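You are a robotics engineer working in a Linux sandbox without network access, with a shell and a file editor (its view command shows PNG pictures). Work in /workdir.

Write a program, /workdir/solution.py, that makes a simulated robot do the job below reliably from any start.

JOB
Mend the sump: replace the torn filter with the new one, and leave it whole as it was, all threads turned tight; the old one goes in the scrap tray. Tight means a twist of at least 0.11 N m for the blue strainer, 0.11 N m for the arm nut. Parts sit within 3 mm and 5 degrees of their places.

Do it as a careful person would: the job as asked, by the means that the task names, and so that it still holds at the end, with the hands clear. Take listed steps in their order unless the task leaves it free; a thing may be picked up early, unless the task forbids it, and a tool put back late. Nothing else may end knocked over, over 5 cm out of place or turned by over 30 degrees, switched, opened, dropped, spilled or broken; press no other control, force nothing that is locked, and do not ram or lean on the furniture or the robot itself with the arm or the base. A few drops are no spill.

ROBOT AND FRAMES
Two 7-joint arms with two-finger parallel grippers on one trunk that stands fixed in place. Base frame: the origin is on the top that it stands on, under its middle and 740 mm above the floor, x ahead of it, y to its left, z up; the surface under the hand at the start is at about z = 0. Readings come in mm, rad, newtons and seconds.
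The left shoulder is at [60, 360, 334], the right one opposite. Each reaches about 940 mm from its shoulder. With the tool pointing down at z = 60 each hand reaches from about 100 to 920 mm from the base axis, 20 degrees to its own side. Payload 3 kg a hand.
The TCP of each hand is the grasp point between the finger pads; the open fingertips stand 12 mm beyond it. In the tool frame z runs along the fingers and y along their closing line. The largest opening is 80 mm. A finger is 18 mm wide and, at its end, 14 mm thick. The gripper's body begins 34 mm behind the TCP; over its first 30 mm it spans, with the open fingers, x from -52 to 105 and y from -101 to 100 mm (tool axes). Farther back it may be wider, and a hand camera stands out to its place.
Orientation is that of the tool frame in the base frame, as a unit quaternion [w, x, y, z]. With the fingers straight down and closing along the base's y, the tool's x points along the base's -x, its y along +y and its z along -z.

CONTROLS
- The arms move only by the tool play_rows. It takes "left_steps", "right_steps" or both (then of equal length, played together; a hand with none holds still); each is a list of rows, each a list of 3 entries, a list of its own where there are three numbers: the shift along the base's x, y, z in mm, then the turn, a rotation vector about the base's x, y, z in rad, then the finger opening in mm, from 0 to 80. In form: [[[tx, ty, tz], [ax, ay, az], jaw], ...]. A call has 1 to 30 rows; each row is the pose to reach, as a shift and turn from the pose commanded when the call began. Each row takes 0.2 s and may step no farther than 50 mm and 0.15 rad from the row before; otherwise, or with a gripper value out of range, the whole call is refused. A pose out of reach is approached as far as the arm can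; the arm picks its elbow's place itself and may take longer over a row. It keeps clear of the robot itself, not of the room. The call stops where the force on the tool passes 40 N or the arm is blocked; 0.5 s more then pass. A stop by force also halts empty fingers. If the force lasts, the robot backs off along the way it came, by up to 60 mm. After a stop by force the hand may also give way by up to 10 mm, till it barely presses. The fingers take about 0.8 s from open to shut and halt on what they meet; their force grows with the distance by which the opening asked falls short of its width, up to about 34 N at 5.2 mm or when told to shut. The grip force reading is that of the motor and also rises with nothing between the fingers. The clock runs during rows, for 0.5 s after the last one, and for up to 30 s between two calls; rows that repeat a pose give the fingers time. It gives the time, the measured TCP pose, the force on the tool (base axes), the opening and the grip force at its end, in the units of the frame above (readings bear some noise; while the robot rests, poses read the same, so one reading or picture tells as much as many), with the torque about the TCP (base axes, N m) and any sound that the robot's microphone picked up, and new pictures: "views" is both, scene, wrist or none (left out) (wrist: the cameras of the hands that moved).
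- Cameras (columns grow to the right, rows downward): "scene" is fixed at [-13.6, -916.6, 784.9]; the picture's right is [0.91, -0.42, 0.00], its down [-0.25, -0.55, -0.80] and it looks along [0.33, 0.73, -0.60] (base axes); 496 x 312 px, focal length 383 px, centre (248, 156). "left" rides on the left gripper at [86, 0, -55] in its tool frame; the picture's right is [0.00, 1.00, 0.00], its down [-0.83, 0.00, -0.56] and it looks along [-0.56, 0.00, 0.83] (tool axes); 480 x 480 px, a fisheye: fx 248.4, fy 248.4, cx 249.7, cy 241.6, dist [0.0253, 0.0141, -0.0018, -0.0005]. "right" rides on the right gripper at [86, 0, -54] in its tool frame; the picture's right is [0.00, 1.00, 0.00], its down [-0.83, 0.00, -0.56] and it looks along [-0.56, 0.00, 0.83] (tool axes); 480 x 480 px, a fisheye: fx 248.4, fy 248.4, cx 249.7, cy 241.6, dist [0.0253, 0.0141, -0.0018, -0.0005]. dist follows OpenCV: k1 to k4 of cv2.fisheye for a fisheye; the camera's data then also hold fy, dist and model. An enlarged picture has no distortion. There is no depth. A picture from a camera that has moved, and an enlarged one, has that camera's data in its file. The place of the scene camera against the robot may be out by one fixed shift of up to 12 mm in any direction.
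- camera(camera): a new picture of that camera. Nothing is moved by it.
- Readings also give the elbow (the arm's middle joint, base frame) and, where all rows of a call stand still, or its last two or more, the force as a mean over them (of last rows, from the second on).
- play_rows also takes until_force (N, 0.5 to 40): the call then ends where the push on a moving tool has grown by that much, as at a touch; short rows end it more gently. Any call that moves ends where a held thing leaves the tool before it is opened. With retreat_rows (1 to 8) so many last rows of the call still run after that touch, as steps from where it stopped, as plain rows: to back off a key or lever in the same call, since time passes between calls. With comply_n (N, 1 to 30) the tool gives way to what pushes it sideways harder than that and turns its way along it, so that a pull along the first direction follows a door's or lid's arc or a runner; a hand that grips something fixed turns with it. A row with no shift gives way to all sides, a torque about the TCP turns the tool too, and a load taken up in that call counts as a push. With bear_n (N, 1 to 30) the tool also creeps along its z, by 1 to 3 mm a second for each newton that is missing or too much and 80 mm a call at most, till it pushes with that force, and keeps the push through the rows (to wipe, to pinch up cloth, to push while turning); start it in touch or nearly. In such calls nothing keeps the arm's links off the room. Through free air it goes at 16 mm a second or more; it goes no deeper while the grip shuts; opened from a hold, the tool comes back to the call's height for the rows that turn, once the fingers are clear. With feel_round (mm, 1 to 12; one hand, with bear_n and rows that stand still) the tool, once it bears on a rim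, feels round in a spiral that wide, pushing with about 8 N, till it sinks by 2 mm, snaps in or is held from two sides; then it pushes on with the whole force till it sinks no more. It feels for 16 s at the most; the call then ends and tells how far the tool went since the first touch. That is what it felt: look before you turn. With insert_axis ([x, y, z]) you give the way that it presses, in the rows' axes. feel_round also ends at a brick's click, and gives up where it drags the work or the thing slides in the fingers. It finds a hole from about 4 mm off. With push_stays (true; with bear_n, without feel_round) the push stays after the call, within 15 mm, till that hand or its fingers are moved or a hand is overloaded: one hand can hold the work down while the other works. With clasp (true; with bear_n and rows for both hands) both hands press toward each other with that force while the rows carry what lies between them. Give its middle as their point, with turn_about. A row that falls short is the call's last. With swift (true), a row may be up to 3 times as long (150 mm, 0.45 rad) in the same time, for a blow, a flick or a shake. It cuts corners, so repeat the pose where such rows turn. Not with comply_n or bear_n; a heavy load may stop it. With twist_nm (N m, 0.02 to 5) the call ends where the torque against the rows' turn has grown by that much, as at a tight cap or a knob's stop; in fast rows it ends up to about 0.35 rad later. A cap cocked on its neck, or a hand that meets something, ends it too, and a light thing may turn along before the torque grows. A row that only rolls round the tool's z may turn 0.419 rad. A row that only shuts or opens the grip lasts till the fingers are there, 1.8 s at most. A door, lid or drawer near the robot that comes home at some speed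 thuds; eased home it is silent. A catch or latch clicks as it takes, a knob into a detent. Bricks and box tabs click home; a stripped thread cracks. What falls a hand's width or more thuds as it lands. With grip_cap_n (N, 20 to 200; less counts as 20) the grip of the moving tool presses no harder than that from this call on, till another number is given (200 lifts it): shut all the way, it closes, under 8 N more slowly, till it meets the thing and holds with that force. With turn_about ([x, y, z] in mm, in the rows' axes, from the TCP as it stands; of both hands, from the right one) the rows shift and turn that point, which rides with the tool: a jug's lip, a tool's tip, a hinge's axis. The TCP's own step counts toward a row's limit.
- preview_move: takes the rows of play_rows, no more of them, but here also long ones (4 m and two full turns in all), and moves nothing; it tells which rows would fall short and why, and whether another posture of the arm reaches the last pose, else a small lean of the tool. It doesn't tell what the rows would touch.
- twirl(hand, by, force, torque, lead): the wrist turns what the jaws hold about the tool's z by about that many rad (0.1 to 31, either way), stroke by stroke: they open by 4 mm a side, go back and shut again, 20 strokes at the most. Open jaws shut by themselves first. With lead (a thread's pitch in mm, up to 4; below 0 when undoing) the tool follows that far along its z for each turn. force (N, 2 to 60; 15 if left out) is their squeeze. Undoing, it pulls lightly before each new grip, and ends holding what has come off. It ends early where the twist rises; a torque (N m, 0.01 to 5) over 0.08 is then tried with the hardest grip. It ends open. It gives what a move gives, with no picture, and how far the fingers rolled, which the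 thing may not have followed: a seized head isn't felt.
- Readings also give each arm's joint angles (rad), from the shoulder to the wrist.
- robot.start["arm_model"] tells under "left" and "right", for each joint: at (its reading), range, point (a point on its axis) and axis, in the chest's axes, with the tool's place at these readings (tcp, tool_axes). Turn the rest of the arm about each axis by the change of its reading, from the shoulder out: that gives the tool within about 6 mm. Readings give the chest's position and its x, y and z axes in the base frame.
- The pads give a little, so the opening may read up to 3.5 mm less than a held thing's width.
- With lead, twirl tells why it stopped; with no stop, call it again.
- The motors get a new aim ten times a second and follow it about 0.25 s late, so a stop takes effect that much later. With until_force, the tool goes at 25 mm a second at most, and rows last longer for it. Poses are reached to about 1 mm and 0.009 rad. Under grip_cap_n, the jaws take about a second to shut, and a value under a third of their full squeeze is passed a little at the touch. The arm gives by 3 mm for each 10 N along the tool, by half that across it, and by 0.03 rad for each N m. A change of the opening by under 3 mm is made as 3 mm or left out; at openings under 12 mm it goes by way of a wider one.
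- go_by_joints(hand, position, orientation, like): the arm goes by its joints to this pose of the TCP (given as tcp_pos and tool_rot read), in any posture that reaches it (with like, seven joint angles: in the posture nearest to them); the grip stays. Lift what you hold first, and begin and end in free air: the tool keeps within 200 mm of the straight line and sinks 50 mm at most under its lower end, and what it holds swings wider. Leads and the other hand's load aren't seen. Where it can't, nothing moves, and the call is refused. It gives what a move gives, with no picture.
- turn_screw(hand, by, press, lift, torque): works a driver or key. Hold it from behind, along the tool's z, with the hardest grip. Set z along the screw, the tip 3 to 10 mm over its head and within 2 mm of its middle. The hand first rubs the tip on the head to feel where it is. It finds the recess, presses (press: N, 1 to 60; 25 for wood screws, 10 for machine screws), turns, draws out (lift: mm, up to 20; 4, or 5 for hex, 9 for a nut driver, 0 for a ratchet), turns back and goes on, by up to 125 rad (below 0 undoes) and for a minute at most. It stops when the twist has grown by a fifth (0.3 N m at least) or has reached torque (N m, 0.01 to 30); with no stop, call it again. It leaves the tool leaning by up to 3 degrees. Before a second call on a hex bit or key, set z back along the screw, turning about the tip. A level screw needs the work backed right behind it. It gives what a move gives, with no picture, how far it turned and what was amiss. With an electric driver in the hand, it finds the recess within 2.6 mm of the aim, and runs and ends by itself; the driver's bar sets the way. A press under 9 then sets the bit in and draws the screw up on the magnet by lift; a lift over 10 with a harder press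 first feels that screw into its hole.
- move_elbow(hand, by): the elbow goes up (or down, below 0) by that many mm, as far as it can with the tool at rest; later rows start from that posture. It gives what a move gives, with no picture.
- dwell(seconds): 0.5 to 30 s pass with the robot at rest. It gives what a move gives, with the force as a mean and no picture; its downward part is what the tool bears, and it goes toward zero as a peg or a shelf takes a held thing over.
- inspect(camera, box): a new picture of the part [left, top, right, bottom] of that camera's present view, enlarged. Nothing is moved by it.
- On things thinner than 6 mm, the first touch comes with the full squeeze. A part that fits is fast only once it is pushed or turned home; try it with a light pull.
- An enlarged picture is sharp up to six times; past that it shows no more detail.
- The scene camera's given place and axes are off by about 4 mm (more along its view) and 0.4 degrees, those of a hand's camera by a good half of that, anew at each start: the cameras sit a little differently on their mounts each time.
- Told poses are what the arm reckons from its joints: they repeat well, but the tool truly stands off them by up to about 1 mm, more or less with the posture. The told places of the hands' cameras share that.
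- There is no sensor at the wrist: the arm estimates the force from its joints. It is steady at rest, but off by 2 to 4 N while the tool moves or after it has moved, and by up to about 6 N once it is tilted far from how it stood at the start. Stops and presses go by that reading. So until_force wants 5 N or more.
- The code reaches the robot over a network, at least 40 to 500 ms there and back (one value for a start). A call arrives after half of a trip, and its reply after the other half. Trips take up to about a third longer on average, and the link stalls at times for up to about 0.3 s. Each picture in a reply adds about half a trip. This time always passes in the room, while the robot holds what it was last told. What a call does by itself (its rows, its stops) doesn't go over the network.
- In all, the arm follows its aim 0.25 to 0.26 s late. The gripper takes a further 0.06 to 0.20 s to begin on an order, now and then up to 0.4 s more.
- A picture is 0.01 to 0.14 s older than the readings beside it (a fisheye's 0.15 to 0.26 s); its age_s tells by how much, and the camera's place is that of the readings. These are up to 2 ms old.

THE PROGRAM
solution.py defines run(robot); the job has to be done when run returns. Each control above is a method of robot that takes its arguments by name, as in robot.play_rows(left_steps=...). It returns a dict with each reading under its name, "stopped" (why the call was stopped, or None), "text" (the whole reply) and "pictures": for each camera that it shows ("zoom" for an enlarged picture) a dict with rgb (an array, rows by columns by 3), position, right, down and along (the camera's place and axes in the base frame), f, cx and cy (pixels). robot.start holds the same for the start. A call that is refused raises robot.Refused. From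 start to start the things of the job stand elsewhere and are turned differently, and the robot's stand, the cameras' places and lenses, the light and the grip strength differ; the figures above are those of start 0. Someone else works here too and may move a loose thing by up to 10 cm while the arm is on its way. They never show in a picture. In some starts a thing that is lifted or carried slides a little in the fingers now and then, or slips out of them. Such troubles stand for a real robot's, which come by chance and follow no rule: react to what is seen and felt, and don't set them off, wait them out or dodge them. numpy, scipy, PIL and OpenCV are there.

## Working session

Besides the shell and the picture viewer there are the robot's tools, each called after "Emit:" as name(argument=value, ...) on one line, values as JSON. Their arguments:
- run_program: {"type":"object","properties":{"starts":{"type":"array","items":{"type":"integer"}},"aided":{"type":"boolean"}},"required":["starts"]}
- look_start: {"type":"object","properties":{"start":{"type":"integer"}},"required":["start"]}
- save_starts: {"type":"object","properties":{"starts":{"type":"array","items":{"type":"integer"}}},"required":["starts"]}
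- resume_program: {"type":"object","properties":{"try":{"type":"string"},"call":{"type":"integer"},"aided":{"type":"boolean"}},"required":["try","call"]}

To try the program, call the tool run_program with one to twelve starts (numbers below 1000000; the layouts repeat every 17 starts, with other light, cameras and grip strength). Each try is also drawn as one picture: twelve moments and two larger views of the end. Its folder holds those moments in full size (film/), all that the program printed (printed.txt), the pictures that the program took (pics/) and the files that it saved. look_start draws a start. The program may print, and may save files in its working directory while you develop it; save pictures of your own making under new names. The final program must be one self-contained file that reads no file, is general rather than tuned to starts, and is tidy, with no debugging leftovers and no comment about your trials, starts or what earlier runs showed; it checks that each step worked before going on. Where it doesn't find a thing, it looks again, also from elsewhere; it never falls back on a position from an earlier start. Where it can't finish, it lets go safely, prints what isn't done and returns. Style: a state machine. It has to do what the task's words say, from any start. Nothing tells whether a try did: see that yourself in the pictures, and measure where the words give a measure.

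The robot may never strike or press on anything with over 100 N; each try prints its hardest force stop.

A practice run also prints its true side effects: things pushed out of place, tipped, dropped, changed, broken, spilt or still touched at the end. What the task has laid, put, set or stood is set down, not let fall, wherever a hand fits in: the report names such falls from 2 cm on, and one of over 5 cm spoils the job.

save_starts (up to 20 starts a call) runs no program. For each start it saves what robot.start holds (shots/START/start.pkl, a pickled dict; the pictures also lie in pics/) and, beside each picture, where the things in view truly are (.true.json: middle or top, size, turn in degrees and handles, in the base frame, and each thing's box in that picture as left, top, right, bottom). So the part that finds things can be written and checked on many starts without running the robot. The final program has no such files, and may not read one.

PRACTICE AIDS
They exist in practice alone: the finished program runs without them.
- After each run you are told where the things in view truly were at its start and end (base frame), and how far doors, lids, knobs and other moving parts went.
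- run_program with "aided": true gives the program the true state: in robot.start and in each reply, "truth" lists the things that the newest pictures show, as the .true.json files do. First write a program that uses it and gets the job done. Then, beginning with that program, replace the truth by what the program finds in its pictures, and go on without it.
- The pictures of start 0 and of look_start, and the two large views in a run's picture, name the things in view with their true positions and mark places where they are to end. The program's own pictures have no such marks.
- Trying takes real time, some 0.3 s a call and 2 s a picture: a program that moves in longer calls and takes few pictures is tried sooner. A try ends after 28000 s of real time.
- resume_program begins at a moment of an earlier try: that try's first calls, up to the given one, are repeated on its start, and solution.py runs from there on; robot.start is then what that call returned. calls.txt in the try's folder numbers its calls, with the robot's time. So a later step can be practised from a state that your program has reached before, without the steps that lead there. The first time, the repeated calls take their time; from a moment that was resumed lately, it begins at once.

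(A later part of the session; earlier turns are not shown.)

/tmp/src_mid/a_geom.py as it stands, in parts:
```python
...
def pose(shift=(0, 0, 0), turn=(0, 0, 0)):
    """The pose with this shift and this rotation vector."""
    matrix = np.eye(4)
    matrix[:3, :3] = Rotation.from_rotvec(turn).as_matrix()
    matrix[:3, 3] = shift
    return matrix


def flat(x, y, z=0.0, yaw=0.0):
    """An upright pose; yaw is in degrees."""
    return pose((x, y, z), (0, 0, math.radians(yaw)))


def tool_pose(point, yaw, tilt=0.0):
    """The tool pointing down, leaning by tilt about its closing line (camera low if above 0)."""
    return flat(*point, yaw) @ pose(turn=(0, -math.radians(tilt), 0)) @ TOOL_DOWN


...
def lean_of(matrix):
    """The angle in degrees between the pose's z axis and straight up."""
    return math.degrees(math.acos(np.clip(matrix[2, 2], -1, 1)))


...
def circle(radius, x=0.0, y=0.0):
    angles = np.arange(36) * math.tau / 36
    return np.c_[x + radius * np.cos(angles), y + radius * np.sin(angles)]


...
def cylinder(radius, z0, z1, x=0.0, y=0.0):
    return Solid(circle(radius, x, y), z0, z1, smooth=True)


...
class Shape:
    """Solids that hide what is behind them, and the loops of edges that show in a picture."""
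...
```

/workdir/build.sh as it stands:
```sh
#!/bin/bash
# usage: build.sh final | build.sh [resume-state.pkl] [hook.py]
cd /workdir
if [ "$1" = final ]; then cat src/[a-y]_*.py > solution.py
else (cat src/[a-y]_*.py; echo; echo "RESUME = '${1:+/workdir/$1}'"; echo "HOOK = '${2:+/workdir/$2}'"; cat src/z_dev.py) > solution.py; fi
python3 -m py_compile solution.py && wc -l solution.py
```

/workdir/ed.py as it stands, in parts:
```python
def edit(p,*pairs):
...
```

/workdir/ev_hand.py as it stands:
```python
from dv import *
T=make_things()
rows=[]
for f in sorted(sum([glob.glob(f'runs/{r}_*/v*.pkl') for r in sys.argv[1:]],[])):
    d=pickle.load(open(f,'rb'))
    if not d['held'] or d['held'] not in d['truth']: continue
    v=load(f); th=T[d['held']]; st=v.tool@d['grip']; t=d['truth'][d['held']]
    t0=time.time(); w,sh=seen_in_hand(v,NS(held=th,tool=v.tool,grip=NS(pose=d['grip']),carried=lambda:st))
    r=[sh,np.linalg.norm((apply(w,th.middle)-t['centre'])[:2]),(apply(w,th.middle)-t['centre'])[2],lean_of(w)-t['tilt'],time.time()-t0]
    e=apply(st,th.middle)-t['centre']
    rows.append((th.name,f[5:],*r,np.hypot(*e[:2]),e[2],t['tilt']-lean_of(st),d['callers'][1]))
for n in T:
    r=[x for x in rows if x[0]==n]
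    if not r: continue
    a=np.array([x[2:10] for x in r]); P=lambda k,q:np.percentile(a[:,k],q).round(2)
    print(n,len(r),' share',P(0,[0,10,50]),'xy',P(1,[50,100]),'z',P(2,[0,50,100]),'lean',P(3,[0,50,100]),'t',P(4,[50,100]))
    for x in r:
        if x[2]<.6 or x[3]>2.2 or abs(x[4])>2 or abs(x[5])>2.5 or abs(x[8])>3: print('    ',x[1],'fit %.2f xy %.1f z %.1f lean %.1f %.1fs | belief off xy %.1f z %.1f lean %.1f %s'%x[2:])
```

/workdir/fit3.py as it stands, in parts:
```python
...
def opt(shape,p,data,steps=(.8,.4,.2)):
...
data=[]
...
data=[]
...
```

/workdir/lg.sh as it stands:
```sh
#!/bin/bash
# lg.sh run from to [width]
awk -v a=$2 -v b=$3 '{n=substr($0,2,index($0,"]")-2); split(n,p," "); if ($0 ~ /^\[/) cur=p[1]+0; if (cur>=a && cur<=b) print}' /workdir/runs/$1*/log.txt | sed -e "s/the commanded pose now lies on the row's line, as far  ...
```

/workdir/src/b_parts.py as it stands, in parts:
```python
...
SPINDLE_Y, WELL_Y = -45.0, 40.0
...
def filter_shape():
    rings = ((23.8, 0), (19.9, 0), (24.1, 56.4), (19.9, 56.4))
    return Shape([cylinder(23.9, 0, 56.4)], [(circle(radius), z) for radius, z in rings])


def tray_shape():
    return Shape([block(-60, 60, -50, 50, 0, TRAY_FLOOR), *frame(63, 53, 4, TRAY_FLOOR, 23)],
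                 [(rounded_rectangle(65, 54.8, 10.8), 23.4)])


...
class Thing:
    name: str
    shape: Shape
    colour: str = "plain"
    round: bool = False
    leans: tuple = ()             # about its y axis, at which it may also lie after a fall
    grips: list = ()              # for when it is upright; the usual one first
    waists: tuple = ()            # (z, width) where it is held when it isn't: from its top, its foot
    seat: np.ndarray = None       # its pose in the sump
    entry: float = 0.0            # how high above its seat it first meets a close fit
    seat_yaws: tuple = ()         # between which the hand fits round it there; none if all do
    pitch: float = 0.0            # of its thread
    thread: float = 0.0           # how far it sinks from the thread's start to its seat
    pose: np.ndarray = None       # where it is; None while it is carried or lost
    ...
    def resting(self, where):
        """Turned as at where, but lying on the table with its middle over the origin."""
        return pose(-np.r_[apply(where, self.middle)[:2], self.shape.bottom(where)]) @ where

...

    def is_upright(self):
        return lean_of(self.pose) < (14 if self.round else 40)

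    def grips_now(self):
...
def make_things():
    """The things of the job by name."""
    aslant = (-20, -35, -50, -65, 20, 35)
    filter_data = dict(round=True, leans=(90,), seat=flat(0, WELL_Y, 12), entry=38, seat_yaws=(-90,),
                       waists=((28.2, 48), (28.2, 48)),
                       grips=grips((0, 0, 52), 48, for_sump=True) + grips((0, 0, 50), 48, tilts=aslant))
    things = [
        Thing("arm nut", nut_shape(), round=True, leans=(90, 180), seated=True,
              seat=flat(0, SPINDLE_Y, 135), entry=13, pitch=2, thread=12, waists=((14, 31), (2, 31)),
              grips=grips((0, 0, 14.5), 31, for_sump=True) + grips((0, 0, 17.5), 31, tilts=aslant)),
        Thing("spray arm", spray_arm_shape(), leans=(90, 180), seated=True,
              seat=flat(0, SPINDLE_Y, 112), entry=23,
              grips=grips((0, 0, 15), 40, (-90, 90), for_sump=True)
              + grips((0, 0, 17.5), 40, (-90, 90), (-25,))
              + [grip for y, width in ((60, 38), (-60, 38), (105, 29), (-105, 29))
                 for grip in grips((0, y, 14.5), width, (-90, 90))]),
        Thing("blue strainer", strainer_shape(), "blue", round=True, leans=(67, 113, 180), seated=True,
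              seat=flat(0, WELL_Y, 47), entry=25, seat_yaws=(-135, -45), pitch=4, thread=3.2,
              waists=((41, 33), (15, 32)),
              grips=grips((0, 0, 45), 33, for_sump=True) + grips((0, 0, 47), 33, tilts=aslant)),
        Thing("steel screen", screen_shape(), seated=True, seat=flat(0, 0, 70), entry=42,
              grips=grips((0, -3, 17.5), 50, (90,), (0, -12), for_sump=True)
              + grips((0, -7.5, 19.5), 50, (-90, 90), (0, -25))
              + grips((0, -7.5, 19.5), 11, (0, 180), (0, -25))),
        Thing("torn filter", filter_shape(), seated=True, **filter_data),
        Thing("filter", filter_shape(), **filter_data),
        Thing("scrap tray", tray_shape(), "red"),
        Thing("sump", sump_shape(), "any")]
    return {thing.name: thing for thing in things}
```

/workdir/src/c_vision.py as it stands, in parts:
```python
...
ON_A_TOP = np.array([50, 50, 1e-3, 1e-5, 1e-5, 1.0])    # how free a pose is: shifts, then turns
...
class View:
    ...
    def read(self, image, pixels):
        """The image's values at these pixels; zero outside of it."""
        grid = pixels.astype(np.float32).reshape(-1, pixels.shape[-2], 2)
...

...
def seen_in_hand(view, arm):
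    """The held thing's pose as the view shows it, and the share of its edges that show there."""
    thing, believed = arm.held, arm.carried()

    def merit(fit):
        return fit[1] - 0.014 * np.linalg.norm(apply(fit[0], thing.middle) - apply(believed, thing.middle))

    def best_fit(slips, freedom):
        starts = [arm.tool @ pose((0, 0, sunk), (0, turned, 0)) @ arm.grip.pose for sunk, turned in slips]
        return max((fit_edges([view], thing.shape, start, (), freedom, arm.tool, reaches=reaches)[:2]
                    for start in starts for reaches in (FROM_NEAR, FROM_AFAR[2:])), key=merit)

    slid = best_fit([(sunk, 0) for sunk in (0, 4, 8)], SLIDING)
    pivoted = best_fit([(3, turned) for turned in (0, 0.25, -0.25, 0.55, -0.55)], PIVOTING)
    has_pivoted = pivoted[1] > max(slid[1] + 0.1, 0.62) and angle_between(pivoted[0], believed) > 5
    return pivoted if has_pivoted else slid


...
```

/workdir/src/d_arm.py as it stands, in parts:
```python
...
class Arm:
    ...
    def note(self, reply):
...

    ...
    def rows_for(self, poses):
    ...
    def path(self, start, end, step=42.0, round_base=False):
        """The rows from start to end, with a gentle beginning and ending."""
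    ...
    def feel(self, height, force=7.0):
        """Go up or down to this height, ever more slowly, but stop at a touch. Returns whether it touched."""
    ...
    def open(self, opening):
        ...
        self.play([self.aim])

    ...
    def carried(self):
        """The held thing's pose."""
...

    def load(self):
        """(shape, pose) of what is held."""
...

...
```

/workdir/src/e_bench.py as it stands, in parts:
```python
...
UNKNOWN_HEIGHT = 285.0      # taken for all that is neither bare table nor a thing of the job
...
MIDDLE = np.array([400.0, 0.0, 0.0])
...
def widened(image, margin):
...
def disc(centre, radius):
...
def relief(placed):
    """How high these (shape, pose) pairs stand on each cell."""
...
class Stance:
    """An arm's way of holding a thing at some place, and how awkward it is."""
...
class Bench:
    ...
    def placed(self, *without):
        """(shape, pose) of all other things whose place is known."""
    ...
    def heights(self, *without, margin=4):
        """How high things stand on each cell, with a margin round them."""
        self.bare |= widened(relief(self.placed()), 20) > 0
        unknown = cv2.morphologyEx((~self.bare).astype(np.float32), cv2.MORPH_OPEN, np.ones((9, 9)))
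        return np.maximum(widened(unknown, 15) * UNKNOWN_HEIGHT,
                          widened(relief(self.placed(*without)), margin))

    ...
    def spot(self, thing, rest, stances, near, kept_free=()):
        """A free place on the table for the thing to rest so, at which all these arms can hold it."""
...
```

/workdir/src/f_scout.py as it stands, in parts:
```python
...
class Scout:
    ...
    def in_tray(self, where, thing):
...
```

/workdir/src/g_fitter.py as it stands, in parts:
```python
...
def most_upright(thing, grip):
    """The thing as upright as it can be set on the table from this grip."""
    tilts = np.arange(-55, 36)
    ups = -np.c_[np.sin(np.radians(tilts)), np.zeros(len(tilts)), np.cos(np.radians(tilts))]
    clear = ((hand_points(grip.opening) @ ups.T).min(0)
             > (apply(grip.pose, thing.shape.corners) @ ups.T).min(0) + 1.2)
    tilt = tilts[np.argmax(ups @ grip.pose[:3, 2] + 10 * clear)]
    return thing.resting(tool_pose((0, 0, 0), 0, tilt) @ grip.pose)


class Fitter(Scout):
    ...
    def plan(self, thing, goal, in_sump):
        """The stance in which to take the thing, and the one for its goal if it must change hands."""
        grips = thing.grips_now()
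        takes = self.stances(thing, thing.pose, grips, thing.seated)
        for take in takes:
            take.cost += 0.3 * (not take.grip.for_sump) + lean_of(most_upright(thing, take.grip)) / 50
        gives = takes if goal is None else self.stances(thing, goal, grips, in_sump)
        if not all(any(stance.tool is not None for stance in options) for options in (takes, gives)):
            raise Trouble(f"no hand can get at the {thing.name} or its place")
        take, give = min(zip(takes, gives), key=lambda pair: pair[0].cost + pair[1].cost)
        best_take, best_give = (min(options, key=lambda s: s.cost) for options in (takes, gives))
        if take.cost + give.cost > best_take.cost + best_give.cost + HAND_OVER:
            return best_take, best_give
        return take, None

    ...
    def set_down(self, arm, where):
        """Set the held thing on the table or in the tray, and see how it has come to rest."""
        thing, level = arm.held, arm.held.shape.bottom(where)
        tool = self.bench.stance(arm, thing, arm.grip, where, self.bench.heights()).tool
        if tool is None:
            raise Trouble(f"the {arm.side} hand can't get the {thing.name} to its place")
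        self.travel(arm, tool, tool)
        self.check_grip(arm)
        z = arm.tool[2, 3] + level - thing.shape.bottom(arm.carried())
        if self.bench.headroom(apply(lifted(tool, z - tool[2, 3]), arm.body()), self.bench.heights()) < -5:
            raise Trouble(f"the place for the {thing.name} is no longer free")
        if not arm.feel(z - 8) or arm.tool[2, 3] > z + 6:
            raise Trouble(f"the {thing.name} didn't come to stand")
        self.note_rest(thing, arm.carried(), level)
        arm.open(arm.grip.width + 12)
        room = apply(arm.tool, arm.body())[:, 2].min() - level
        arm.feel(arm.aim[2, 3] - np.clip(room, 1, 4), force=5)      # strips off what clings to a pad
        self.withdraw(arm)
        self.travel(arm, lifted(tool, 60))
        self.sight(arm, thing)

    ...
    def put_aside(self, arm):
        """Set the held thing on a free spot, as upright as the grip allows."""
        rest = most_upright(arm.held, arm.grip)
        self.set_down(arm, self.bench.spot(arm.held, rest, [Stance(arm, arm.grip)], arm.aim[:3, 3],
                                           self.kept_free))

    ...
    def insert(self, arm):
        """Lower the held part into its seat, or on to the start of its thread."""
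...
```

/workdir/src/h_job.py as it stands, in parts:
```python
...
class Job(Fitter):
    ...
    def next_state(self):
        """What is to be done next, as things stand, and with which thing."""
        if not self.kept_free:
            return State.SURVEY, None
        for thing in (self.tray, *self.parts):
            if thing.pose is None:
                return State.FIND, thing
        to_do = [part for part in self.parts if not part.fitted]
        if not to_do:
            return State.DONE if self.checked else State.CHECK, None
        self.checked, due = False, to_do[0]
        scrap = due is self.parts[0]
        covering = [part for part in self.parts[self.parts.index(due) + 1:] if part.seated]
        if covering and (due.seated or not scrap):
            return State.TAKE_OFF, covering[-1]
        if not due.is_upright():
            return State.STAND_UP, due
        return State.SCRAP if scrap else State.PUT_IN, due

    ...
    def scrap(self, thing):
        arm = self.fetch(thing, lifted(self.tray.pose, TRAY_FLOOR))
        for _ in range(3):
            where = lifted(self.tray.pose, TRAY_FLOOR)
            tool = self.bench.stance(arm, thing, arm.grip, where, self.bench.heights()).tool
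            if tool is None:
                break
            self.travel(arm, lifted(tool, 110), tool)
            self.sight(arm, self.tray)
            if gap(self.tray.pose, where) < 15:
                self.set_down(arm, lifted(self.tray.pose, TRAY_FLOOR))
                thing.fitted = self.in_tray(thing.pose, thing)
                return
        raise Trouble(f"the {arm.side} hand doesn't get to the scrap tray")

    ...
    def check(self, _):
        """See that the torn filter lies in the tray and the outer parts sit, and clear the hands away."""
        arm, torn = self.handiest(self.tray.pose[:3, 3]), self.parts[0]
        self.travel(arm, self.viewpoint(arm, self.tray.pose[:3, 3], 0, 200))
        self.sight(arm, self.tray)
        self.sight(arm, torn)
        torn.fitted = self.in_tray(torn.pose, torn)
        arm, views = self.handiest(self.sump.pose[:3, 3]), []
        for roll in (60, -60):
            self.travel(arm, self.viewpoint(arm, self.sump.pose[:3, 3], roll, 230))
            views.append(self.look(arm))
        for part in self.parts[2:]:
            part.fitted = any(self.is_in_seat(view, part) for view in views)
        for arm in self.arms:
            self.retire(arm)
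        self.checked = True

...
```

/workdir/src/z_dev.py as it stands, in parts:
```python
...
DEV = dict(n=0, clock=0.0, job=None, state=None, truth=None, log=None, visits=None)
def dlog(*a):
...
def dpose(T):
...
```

View /tmp/m.png

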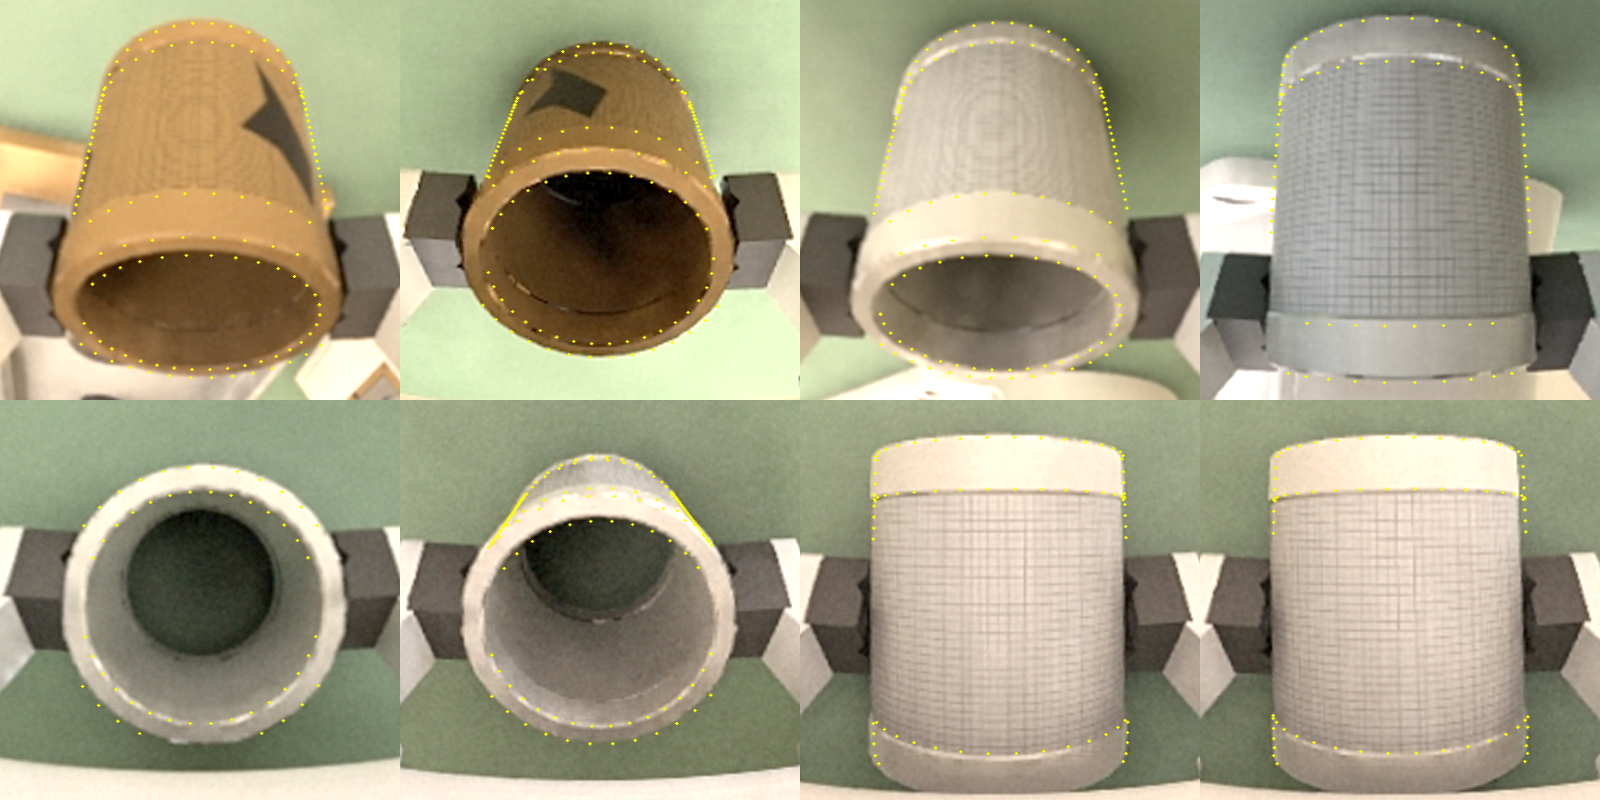

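```bash
cd /workdir && cat > fit4.py <<'EOF'
exec(open('fit3.py').read().split("F=[f for")[0])
def fshape(p):
    rc,rm,ri,h,c=p
    return Shape([cylinder(rc,0,c),cylinder(rm,c,h-c),cylinder(rc,h-c,h)],[(circle(r),z) for r,z in ((rc,0),(ri,0),(rc,c),(rc,h-c),(rc,h),(ri,h))])
F=sorted(glob.glob('runs/027_*/v*.pkl')); random.shuffle(F); data=[]; cnt={}
for f in F:
    d=pickle.load(open(f,'rb'))
    if d['held'] in('filter','torn filter'):
        k=(d['held'],round(math.degrees(math.atan2(d['grip'][0,2],-d['grip'][2,2])))); cnt[k]=cnt.get(k,0)+1
        if cnt[k]<=(6 if k[1]==0 else 2) and not('start46' in f and int(f[-7:-4])>256): v=load(f); data.append((v,v.tool@d['grip'],np.array([1.5,.7,1.5,.003,.003,.02]),v.tool,()))
    elif d['state']=='PUT_IN filter' and d['callers'][0]=='sight':
        cnt[0]=cnt.get(0,0)+1
        if cnt[0]<=10: data.append((load(f),d['poses']['filter'],ON_A_TOP,None,()))
p=opt(fshape,[24,23.5,19.9,56.4,8],data,(.4,.2,.1))
EOF
python3 fit4.py; ./lg.sh 027_start41 276 360 170 | grep -E "STATE|plan|photo.*believed|locate|spot|PRINT|seen_in"
```

```text
[0.97 0.83 0.93 0.87 0.88 0.85 0.83 0.9  0.9  0.82 0.75 0.82 0.82 0.77
 0.75 0.91 0.88 0.93 0.81 0.94 0.86 0.85 0.84 0.84 0.86 0.86 0.92 0.83
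 0.84 0.93 0.85 0.9  1.   0.94 0.96 0.78]
0.7732781038777324
[24.  23.5 19.9 56.   8. ] 0.7738269302931831 [0.92 0.9  0.93 0.91 0.88 0.93 0.87 0.91 0.92 0.82 0.84 0.85 0.88 0.77
 0.8  0.92 0.86 0.95 0.8  0.93 0.87 0.89 0.84 0.84 0.89 0.86 0.93 0.85
 0.85 0.94 0.87 0.92 1.   0.94 0.96 0.83]
[24.2 23.5 19.9 56.2  8. ] 0.7831834666821007 [0.93 0.86 0.92 0.89 0.9  0.91 0.84 0.88 0.95 0.85 0.86 0.86 0.92 0.82
 0.8  0.91 0.84 0.94 0.84 0.88 0.87 0.9  0.87 0.84 0.86 0.82 0.91 0.91
 0.85 0.93 0.88 0.88 0.98 0.98 0.96 0.8 ]
[24.1 23.6 19.8 56.3  8. ] 0.7892470739762427 [0.93 0.85 0.93 0.88 0.9  0.93 0.88 0.9  0.94 0.84 0.84 0.86 0.9  0.84
 0.79 0.91 0.84 0.95 0.83 0.9  0.91 0.89 0.89 0.85 0.9  0.82 0.92 0.85
 0.87 0.93 0.89 0.91 0.98 0.96 0.96 0.8 ]
[276 460.4] PRINT Trouble: the filter slipped in the right hand.
[276 460.4] STATE RECOVER 
[277 463.4] STATE FIND filter
[280 466.5] locate [.,filter:(170.0 -531.7 23.9 y35.2 l90.0),[ 234.5 -486. 121.2],250,[]] -> True 0.3s TRUE [193.0,-515.0,24.0] y125.0 t90 [-8.0,56.0]
[280 466.5] STATE STAND_UP filter
[280 466.5] plan [filter:(170.0 -531.7 23.9 y35.2 l90.0),None,False] -> [<right (196.8 -512.8 27.8 y35.2 l50.0) 1.24>,None] 0.0s
[283 470.1] locate [.,filter:(215.3 -499.4 23.9 y-144.6 l90.0),[ 170. -531.7 23.9],160,[]] -> True 0.4s TRUE [193.0,-515.0,24.0] y125.0 t90 [-8.0,56.0]
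[283 470.1] plan [filter:(215.3 -499.4 23.9 y-144.6 l90.0),None,False] -> [<right (196.1 -513.0 27.8 y35.4 l50.0) 2.85>,None] 0.0s
[286 472.2] locate [.,filter:(215.4 -499.5 23.9 y-144.8 l90.0),[ 215.3 -499.4 23.9],160,[]] -> True 0.5s TRUE [193.0,-515.0,24.0] y125.0 t90 [-8.0,56.0]
[289 474.7] locate [.,filter:(215.3 -499.1 23.9 y-144.6 l90.0),[ 215.4 -499.5 23.9],160,[]] -> True 0.5s TRUE [193.0,-515.0,24.0] y125.0 t90 [-8.0,56.0]
[293 482.0] photo grasp<fetch<clear_away filter believed (215.9 -499.7 23.6 y-144.6 l90.2) TRUE [193.0,-516.0,24.0] y125.0 t90 [-8.0,56.0]
[293 482.0] seen_in_hand [(216.1 -500.2 24.8 y-144.7 l90.2),0.83]
[294 484.4] spot [filter:None,(28.1 0.0 23.8 y-180.0 l85.0),[<right None inf>],[ 196.1 -512.8 39.8],[[370. 30. 0.]]] -> (274.3 -456.0 23.8 y-150.0 l85.0) 0.1s
[297 487.2] photo check_grip<set_down<put_aside filter believed (274.2 -455.3 96.7 y-150.0 l85.1) TRUE [251.0,-469.0,99.0] y109.0 t85 [65.0,134.0]
[297 487.2] seen_in_hand [(274.4 -455.9 97.5 y-150.1 l85.1),0.86]
[305 499.9] locate [.,filter:(272.6 -450.0 23.9 y-150.3 l90.0),[ 275.5 -456.4 24.4],160,[]] -> True 0.4s TRUE [248.0,-463.0,23.0] y120.0 t90 [-11.0,57.0]
[305 499.9] STATE STAND_UP filter
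[305 499.9] plan [filter:(272.6 -450.0 23.9 y-150.3 l90.0),None,False] -> [<right (252.1 -461.7 27.8 y29.7 l50.0) 2.11>,None] 0.0s
[308 502.4] locate [.,filter:(272.2 -450.1 23.9 y-149.8 l90.0),[ 272.6 -450. 23.9],160,[]] -> True 0.4s TRUE [248.0,-463.0,23.0] y120.0 t90 [-11.0,57.0]
[311 504.8] locate [.,filter:(272.5 -450.0 23.9 y-150.1 l90.0),[ 272.2 -450.1 23.9],160,[]] -> True 0.4s TRUE [248.0,-463.0,23.0] y120.0 t90 [-11.0,57.0]
[315 511.7] photo grasp<fetch<clear_away filter believed (273.1 -450.1 24.2 y-150.2 l89.9) TRUE [249.0,-464.0,23.0] y120.0 t90 [-11.0,57.0]
[315 511.7] seen_in_hand [(272.6 -450.7 23.7 y-150.3 l89.9),0.90]
[316 514.0] spot [filter:None,(28.1 0.0 23.8 y-180.0 l85.0),[<right None inf>],[ 252. -461.7 39.8],[[370. 30. 0.]]] -> (274.3 -456.0 23.8 y-150.0 l85.0) 0.1s
[319 516.4] photo check_grip<set_down<put_aside filter believed (274.7 -455.4 97.1 y-149.7 l84.9) TRUE [251.0,-470.0,98.0] y115.0 t85 [62.0,135.0]
[319 516.4] seen_in_hand [(274.3 -456.3 96.3 y-149.9 l84.9),0.98]
[327 528.9] locate [.,filter:(225.2 -485.0 23.9 y30.0 l90.0),[ 274.4 -456.6 23.5],160,[]] -> True 0.4s TRUE [250.0,-470.0,24.0] y120.0 t90 [-10.0,58.0]
[327 528.9] STATE STAND_UP filter
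[327 528.9] plan [filter:(225.2 -485.0 23.9 y30.0 l90.0),None,False] -> [<right (253.6 -468.6 27.8 y30.0 l50.0) 0.51>,None] 0.0s
[330 531.4] locate [.,filter:(225.4 -484.9 23.9 y29.9 l90.0),[ 225.2 -485. 23.9],160,[]] -> True 0.4s TRUE [250.0,-470.0,24.0] y120.0 t90 [-10.0,58.0]
[333 533.9] locate [.,filter:(225.2 -484.9 23.9 y29.9 l90.0),[ 225.4 -484.9 23.9],160,[]] -> True 0.4s TRUE [250.0,-470.0,24.0] y120.0 t90 [-10.0,58.0]
[337 541.2] photo grasp<fetch<clear_away filter believed (225.7 -485.2 23.9 y30.3 l90.0) TRUE [251.0,-471.0,23.0] y121.0 t90 [-11.0,57.0]
[337 541.2] seen_in_hand [(225.8 -486.3 23.7 y31.2 l89.9),1.00]
[338 543.6] spot [filter:None,(-2.5 -0.0 2.1 y0.0 l5.0),[<right None inf>],[ 253.7 -468.5 39.8],[[370. 30. 0.]]] -> (467.5 -690.0 2.1 y0.0 l5.0) 0.2s
[341 548.9] photo check_grip<set_down<put_aside filter believed (468.1 -690.5 75.2 y6.0 l5.0) TRUE [471.0,-691.0,104.0] y140.0 t175 [72.0,135.0]
[341 548.9] locate [.,steel screen:(290.6 -650.3 0.0 y-44.5 l0.0),[ 291. -649.7 0. ],130,[[.,(468.1 -690.5 75.2 y6.0 l5.0)]]] -> True 0.1s TRUE [291.0,-649.0,11.0] y-135.
[341 548.9] seen_in_hand [(469.8 -691.3 74.8 y6.6 l5.0),0.86]
[349 561.6] locate [.,steel screen:(290.7 -650.1 0.0 y-44.5 l0.0),[ 290.6 -650.3 0. ],130,[]] -> True 0.1s TRUE [291.0,-649.0,11.0] y-135.0 t0 [0.0,21.0]
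[349 561.6] locate [.,filter:(470.1 -692.2 0.0 y86.4 l0.0),[ 472.5 -690.5 -0. ],160,[]] -> True 0.7s TRUE [470.0,-692.0,29.0] y140.0 t180 [0.0,57.0]
[349 561.6] STATE PUT_IN filter
[349 561.6] plan [filter:(470.1 -692.2 0.0 y86.4 l0.0),(369.9 -160.1 12.0 y0.0 l0.0),True] -> [<right (470.1 -692.2 52.0 y6.0 l0.0) 0.00>,<left (369.9 -160.1 64.0 y-90.0 
[352 565.1] locate [.,filter:(469.9 -692.7 0.0 y103.0 l0.0),[ 470.1 -692.2 0. ],160,[]] -> True 0.4s TRUE [470.0,-692.0,29.0] y140.0 t180 [0.0,57.0]
[355 567.5] locate [.,filter:(469.8 -692.3 0.0 y45.5 l0.0),[ 469.9 -692.7 0. ],160,[]] -> True 0.4s TRUE [470.0,-692.0,29.0] y140.0 t180 [0.0,57.0]
[359 573.7] photo grasp<fetch<put_in filter believed (470.2 -692.6 -0.2 y6.0 l0.3) TRUE [470.0,-693.0,29.0] y140.0 t180 [0.0,57.0]
[359 573.7] seen_in_hand [(469.9 -693.0 0.0 y6.0 l0.2),0.93]
[360 576.0] spot [filter:None,(0.0 0.0 0.0 y-0.0 l0.0),[<right (469.8 -692.3 52.0 y6.0 l0.0) 0.00>,<left (369.9 -160.1 64.0 y-90.0 l0.0) 0.01>],[ 469.8 -692.3 64. ]] -> (
```

```bash
cd /workdir && cat > /tmp/e7.py <<'EOF'
import sys; sys.path.insert(0,'/workdir')
from ed import edit
edit('src/b_parts.py',
(('    rings = ((23.8, 0)','def tray_shape'),'''    rings = ((24.1, 0), (19.8, 0), (24.1, 8), (24.1, 48.3), (24.1, 56.3), (19.8, 56.3))
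    return Shape([cylinder(24.1, 0, 8), cylinder(23.6, 8, 48.3), cylinder(24.1, 48.3, 56.3)],
                 [(circle(radius), z) for radius, z in rings])


'''),
('''    leans: tuple = () ''','''    reversible: bool = False      # its two ends are alike
    leans: tuple = () '''),
('''    def is_upright(self):
        return lean_of(self.pose) < (14 if self.round else 40)
''','''    def tipped(self, where):
        """By how many degrees it is off standing as it should."""
        return min(lean_of(where), 180 - lean_of(where)) if self.reversible else lean_of(where)

    def is_upright(self):
        return lean_of(self.pose) < (14 if self.round else 40)
'''),
('dict(round=True, leans=(90,), seat=flat(0, WELL_Y, 12), entry=38, seat_yaws=(-90,),\n                       waists','dict(round=True, reversible=True, leans=(90,), seat=flat(0, WELL_Y, 12), entry=38,\n                       seat_yaws=(-90,), waists'))
edit('src/e_bench.py',
('''        self.bare |= widened(relief(self.placed()), 20) > 0
''','''        known = widened(relief(self.placed()), 20) > 0
        self.bare |= known
'''),
('widened(unknown, 15) * UNKNOWN_HEIGHT','widened(unknown, 15) * ~known * UNKNOWN_HEIGHT'))
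edit('src/g_fitter.py',
('''    tilt = tilts[np.argmax(ups @ grip.pose[:3, 2] + 10 * clear)]
    return thing.resting(tool_pose((0, 0, 0), 0, tilt) @ grip.pose)
''','''    uprightness = ups @ grip.pose[:3, 2]
    tilt = tilts[np.argmax((abs(uprightness) if thing.reversible else uprightness) + 10 * clear)]
    return thing.resting(tool_pose((0, 0, 0), 0, tilt) @ grip.pose)
'''),
('lean_of(most_upright(thing, take.grip)) / 50','thing.tipped(most_upright(thing, take.grip)) / 50'),
('''        if not arm.feel(z - 8) or arm.tool[2, 3] > z + 6:
            raise''','''        if not arm.feel(z - 20) or arm.tool[2, 3] > z + 10:
            self.bench.bare[disc(where[:3, 3], 40)] = False
            raise'''),
('''        self.set_down(arm, self.bench.spot(arm.held, rest, [Stance(arm, arm.grip)], arm.aim[:3, 3],
                                           self.kept_free))''','''        near = arm.aim[:3, 3] if arm.held.tipped(rest) < 14 else MIDDLE
        self.set_down(arm, self.bench.spot(arm.held, rest, [Stance(arm, arm.grip)], near, self.kept_free))'''))
edit('src/h_job.py',
('''        to_do = [part''','''        torn = self.parts[0]
        torn.fitted = self.in_tray(torn.pose, torn)
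        to_do = [part'''),
('due is self.parts[0]','due is torn'),
('''                thing.fitted = self.in_tray(thing.pose, thing)
''',''),
('''        torn.fitted = self.in_tray(torn.pose, torn)
        arm, views''','''        arm, views'''))
EOF
python3 /tmp/e7.py; cat > drops.py <<'EOF'
# practice only: let carried things fall by opening the fingers, to exercise the recovery
import random, zlib
rng = random.Random(zlib.crc32(robot.start['pictures']['left']['rgb'].tobytes()) + SALT)
plan = dict(t=None, left=MOST)
_lift = job.lift_out
def lift_out(arm):
    t0 = DEV['clock']; _lift(arm); plan['t'] = None
    if plan['left'] and (not ONLY or arm.held.name in ONLY) and not DEV['state'].startswith('STAND') and rng.random() < CHANCE:
        plan['t'] = max(t0 + rng.uniform(2, 12), DEV['clock'] + 0.2)
job.lift_out = lift_out
def wrap(arm):
    real = arm.play
    def play(poses, **options):
        th = arm.held
        if plan['t'] is None or not th or th.pose is not None or 'twist_nm' in options: return real(poses, **options)
        k = max(int((plan['t'] - DEV['clock']) / 0.2), 0)
        if k >= min(len(poses), 27): return real(poses, **options)
        plan['t'] = None; plan['left'] -= 1
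        now = (poses + poses[-1:] * 3)[:k + 3]; rows = arm.rows_for(now)
        for r in rows[k:]: r[2] = min(80.0, arm.grip.width + 25)
        arm.note(robot.play_rows(**{arm.side + '_steps': rows}, **options)); arm.aim = arm.tool
        dlog('INJECTED DROP', th.name, dpose(arm.carried()))
        real([arm.aim] * 2)
    arm.play = play
for a in job.arms: wrap(a)
EOF
(echo "SALT=1; MOST=3; CHANCE=0.3; ONLY=()"; cat drops.py) > hook.py; ./build.sh "" hook.py; python3 ev_hand.py 027 | grep -v "start46/v[2-5]" | cut -c1-150; python3 ev_sight.py 027 | grep -v "^   "
```

```text
1865 solution.py
arm nut 30  share [0.67 0.77 0.81] xy [0.76 1.37] z [-1.28 -0.63  0.18] lean [0.01 0.14 0.41] t [0.09 0.1 ]
spray arm 30  share [0.54 0.6  0.67] xy [0.86 2.02] z [-1.34 -0.12  0.59] lean [0.03 0.27 0.47] t [0.22 0.24]
     027_start46/v153.pkl fit 0.60 xy 0.6 z -0.6 lean 0.1 0.2s | belief off xy 1.0 z -0.6 lean -0.1 set_down
     027_start49/v446.pkl fit 0.54 xy 1.6 z -0.6 lean 0.4 0.2s | belief off xy 1.6 z -0.6 lean -0.3 fetch
     027_start49/v450.pkl fit 0.58 xy 2.0 z -0.1 lean 0.3 0.2s | belief off xy 1.7 z -0.7 lean -0.1 line_up
blue strainer 37  share [0.52 0.7  0.77] xy [0.82 2.14] z [-1.85 -0.75  0.12] lean [-1.9   0.19  0.58] t [0.12 0.14]
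     027_start40/v190.pkl fit 0.52 xy 0.8 z -0.9 lean -1.9 0.1s | belief off xy 0.5 z -0.4 lean 1.9 set_down
     027_start45/v333.pkl fit 0.74 xy 0.8 z -0.8 lean 0.2 0.1s | belief off xy 0.6 z 7.6 lean -0.2 line_up
     027_start45/v337.pkl fit 0.70 xy 0.2 z -1.0 lean 0.2 0.1s | belief off xy 0.3 z 3.9 lean -0.2 set_down
     027_start48/v178.pkl fit 0.70 xy 0.8 z -1.3 lean 0.3 0.1s | belief off xy 0.7 z 4.7 lean -0.3 set_down
steel screen 30  share [0.69 0.81 0.83] xy [0.8  2.09] z [-1.12 -0.49  0.4 ] lean [-1.57  0.16  0.44] t [0.14 0.15]
     027_start33/v212.pkl fit 0.86 xy 2.1 z -0.3 lean -0.3 0.1s | belief off xy 1.9 z 3.1 lean 0.7 set_down
     027_start41/v204.pkl fit 0.76 xy 1.1 z 0.4 lean -1.6 0.1s | belief off xy 1.6 z 5.7 lean 1.8 set_down
     027_start44/v220.pkl fit 0.84 xy 1.0 z -0.5 lean -0.9 0.1s | belief off xy 0.4 z 5.3 lean 1.7 set_down
torn filter 100  share [0.64 0.67 0.71] xy [1.49 2.32] z [-9.62 -8.66  0.49] lean [-0.61  0.23  0.34] t [0.12 0.14]
     027_start49/v255.pkl fit 0.77 xy 0.8 z -2.6 lean 0.1 0.1s | belief off xy 1.4 z -0.9 lean -0.1 fetch
filter 39  share [0.76 0.78 0.85] xy [0.84 1.83] z [-1.4  -0.39  0.66] lean [-1.799e+02  1.300e-01  3.900e-01] t [0.12 0.14]
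     027_start41/v341.pkl fit 0.84 xy 0.5 z -0.7 lean -170.0 0.1s | belief off xy 0.8 z -0.8 lean 170.0 set_down
     027_start41/v359.pkl fit 0.86 xy 0.2 z -0.7 lean -179.8 0.1s | belief off xy 0.5 z -1.0 lean 179.7 fetch
     027_start41/v363.pkl fit 0.79 xy 0.3 z -0.8 lean -179.9 0.1s | belief off xy 0.0 z -0.9 lean 179.9 set_down
     027_start41/v385.pkl fit 0.83 xy 1.2 z -0.8 lean -179.9 0.1s | belief off xy 0.8 z -0.6 lean 179.8 fetch
     027_start41/v389.pkl fit 0.79 xy 1.3 z -0.1 lean -179.9 0.1s | belief off xy 0.8 z -0.0 lean 179.9 line_up
arm nut 32 share [0.   0.78 0.83] outline [0.   0.91 0.93] sum [0.   1.69 1.77] brown [0. 0. 0. 0. 0.] err [ 0.8  1.3 84.4]
spray arm 29 share [0.8  0.81 0.84] outline [0.87 0.93 0.98] sum [1.67 1.76 1.82] brown [0. 0. 0. 0. 0.] err [1.3 1.8 2.1]
blue strainer 42 share [0.   0.71 0.78] outline [0.   0.95 0.97] sum [0.   1.68 1.75] brown [0. 0. 0. 0. 0.] err [  1.1   2.6 140. ]
steel screen 32 share [0.86 0.89 0.94] outline [0.8  0.82 0.86] sum [1.69 1.74 1.79] brown [0. 0. 0. 0. 0.] err [  1.    1.7 140. ]
torn filter 56 share [0.   0.83 0.89] outline [0.   0.81 0.92] sum [0.   1.71 1.79] brown [0.   0.44 0.64 0.74 0.88] err [0.8 1.1 1.7]
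filter 52 share [0.05 0.83 0.89] outline [0.   0.74 0.96] sum [0.05 1.63 1.85] brown [-0.01  0.    0.    0.    0.  ] err [ 1.   1.5 87.9]
scrap tray 30 share [0.   0.65 0.8 ] outline [0.   0.76 0.82] sum [0.   1.42 1.62] brown [0.   0.   0.02 0.03 0.05] err [2.5 3.3 3.4]
```

```bash
cd /workdir && sed -i 's/for sunk in (0, 4, 8)\], SLIDING/for sunk in (0, 4, 8, -5)], SLIDING/' src/c_vision.py && python3 ev_hand.py 027 | grep -A4 "^torn" | cut -c1-150; python3 ev_hand.py 024 025 | grep -v "^   " | cut -c1-150;  ./build.sh "" hook.py
```

```text
torn filter 100  share [0.64 0.67 0.77] xy [1.43 2.32] z [-9.49 -1.66  0.49] lean [-0.61  0.23  0.35] t [0.13 0.15]
     027_start46/v262.pkl fit 0.88 xy 0.8 z -0.7 lean 0.4 0.1s | belief off xy 2.9 z -8.6 lean -0.2 set_down
     027_start46/v267.pkl fit 0.89 xy 1.3 z -0.5 lean 0.2 0.1s | belief off xy 3.7 z -8.4 lean -0.2 set_down
     027_start46/v272.pkl fit 0.85 xy 0.7 z -0.4 lean 0.2 0.1s | belief off xy 2.7 z -8.4 lean -0.2 set_down
     027_start46/v277.pkl fit 0.84 xy 0.3 z -0.5 lean 0.2 0.1s | belief off xy 2.5 z -8.4 lean -0.2 set_down
arm nut 36  share [0.65 0.76 0.81] xy [0.73 3.41] z [-1.8  -0.66  3.04] lean [-0.77  0.16  0.99] t [0.1  0.11]
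spray arm 38  share [0.54 0.63 0.68] xy [0.98 2.81] z [-0.69 -0.03  3.55] lean [0.03 0.28 0.75] t [0.24 0.28]
blue strainer 41  share [0.62 0.69 0.75] xy [0.85 9.01] z [-9.52 -0.93 -0.21] lean [-40.44   0.14   0.42] t [0.14 0.15]
steel screen 39  share [0.58 0.74 0.83] xy [0.81 2.39] z [-1.08 -0.27  3.1 ] lean [-1.81  0.2   0.53] t [0.16 0.17]
torn filter 56  share [0.76 0.81 0.88] xy [0.77 3.66] z [-1.69 -0.92  2.72] lean [-0.76  0.2   0.38] t [0.14 0.16]
filter 41  share [0.72 0.74 0.82] xy [0.87 2.05] z [-1.4  -0.7   1.12] lean [-0.48  0.16  0.43] t [0.14 0.15]
1865 solution.py
```

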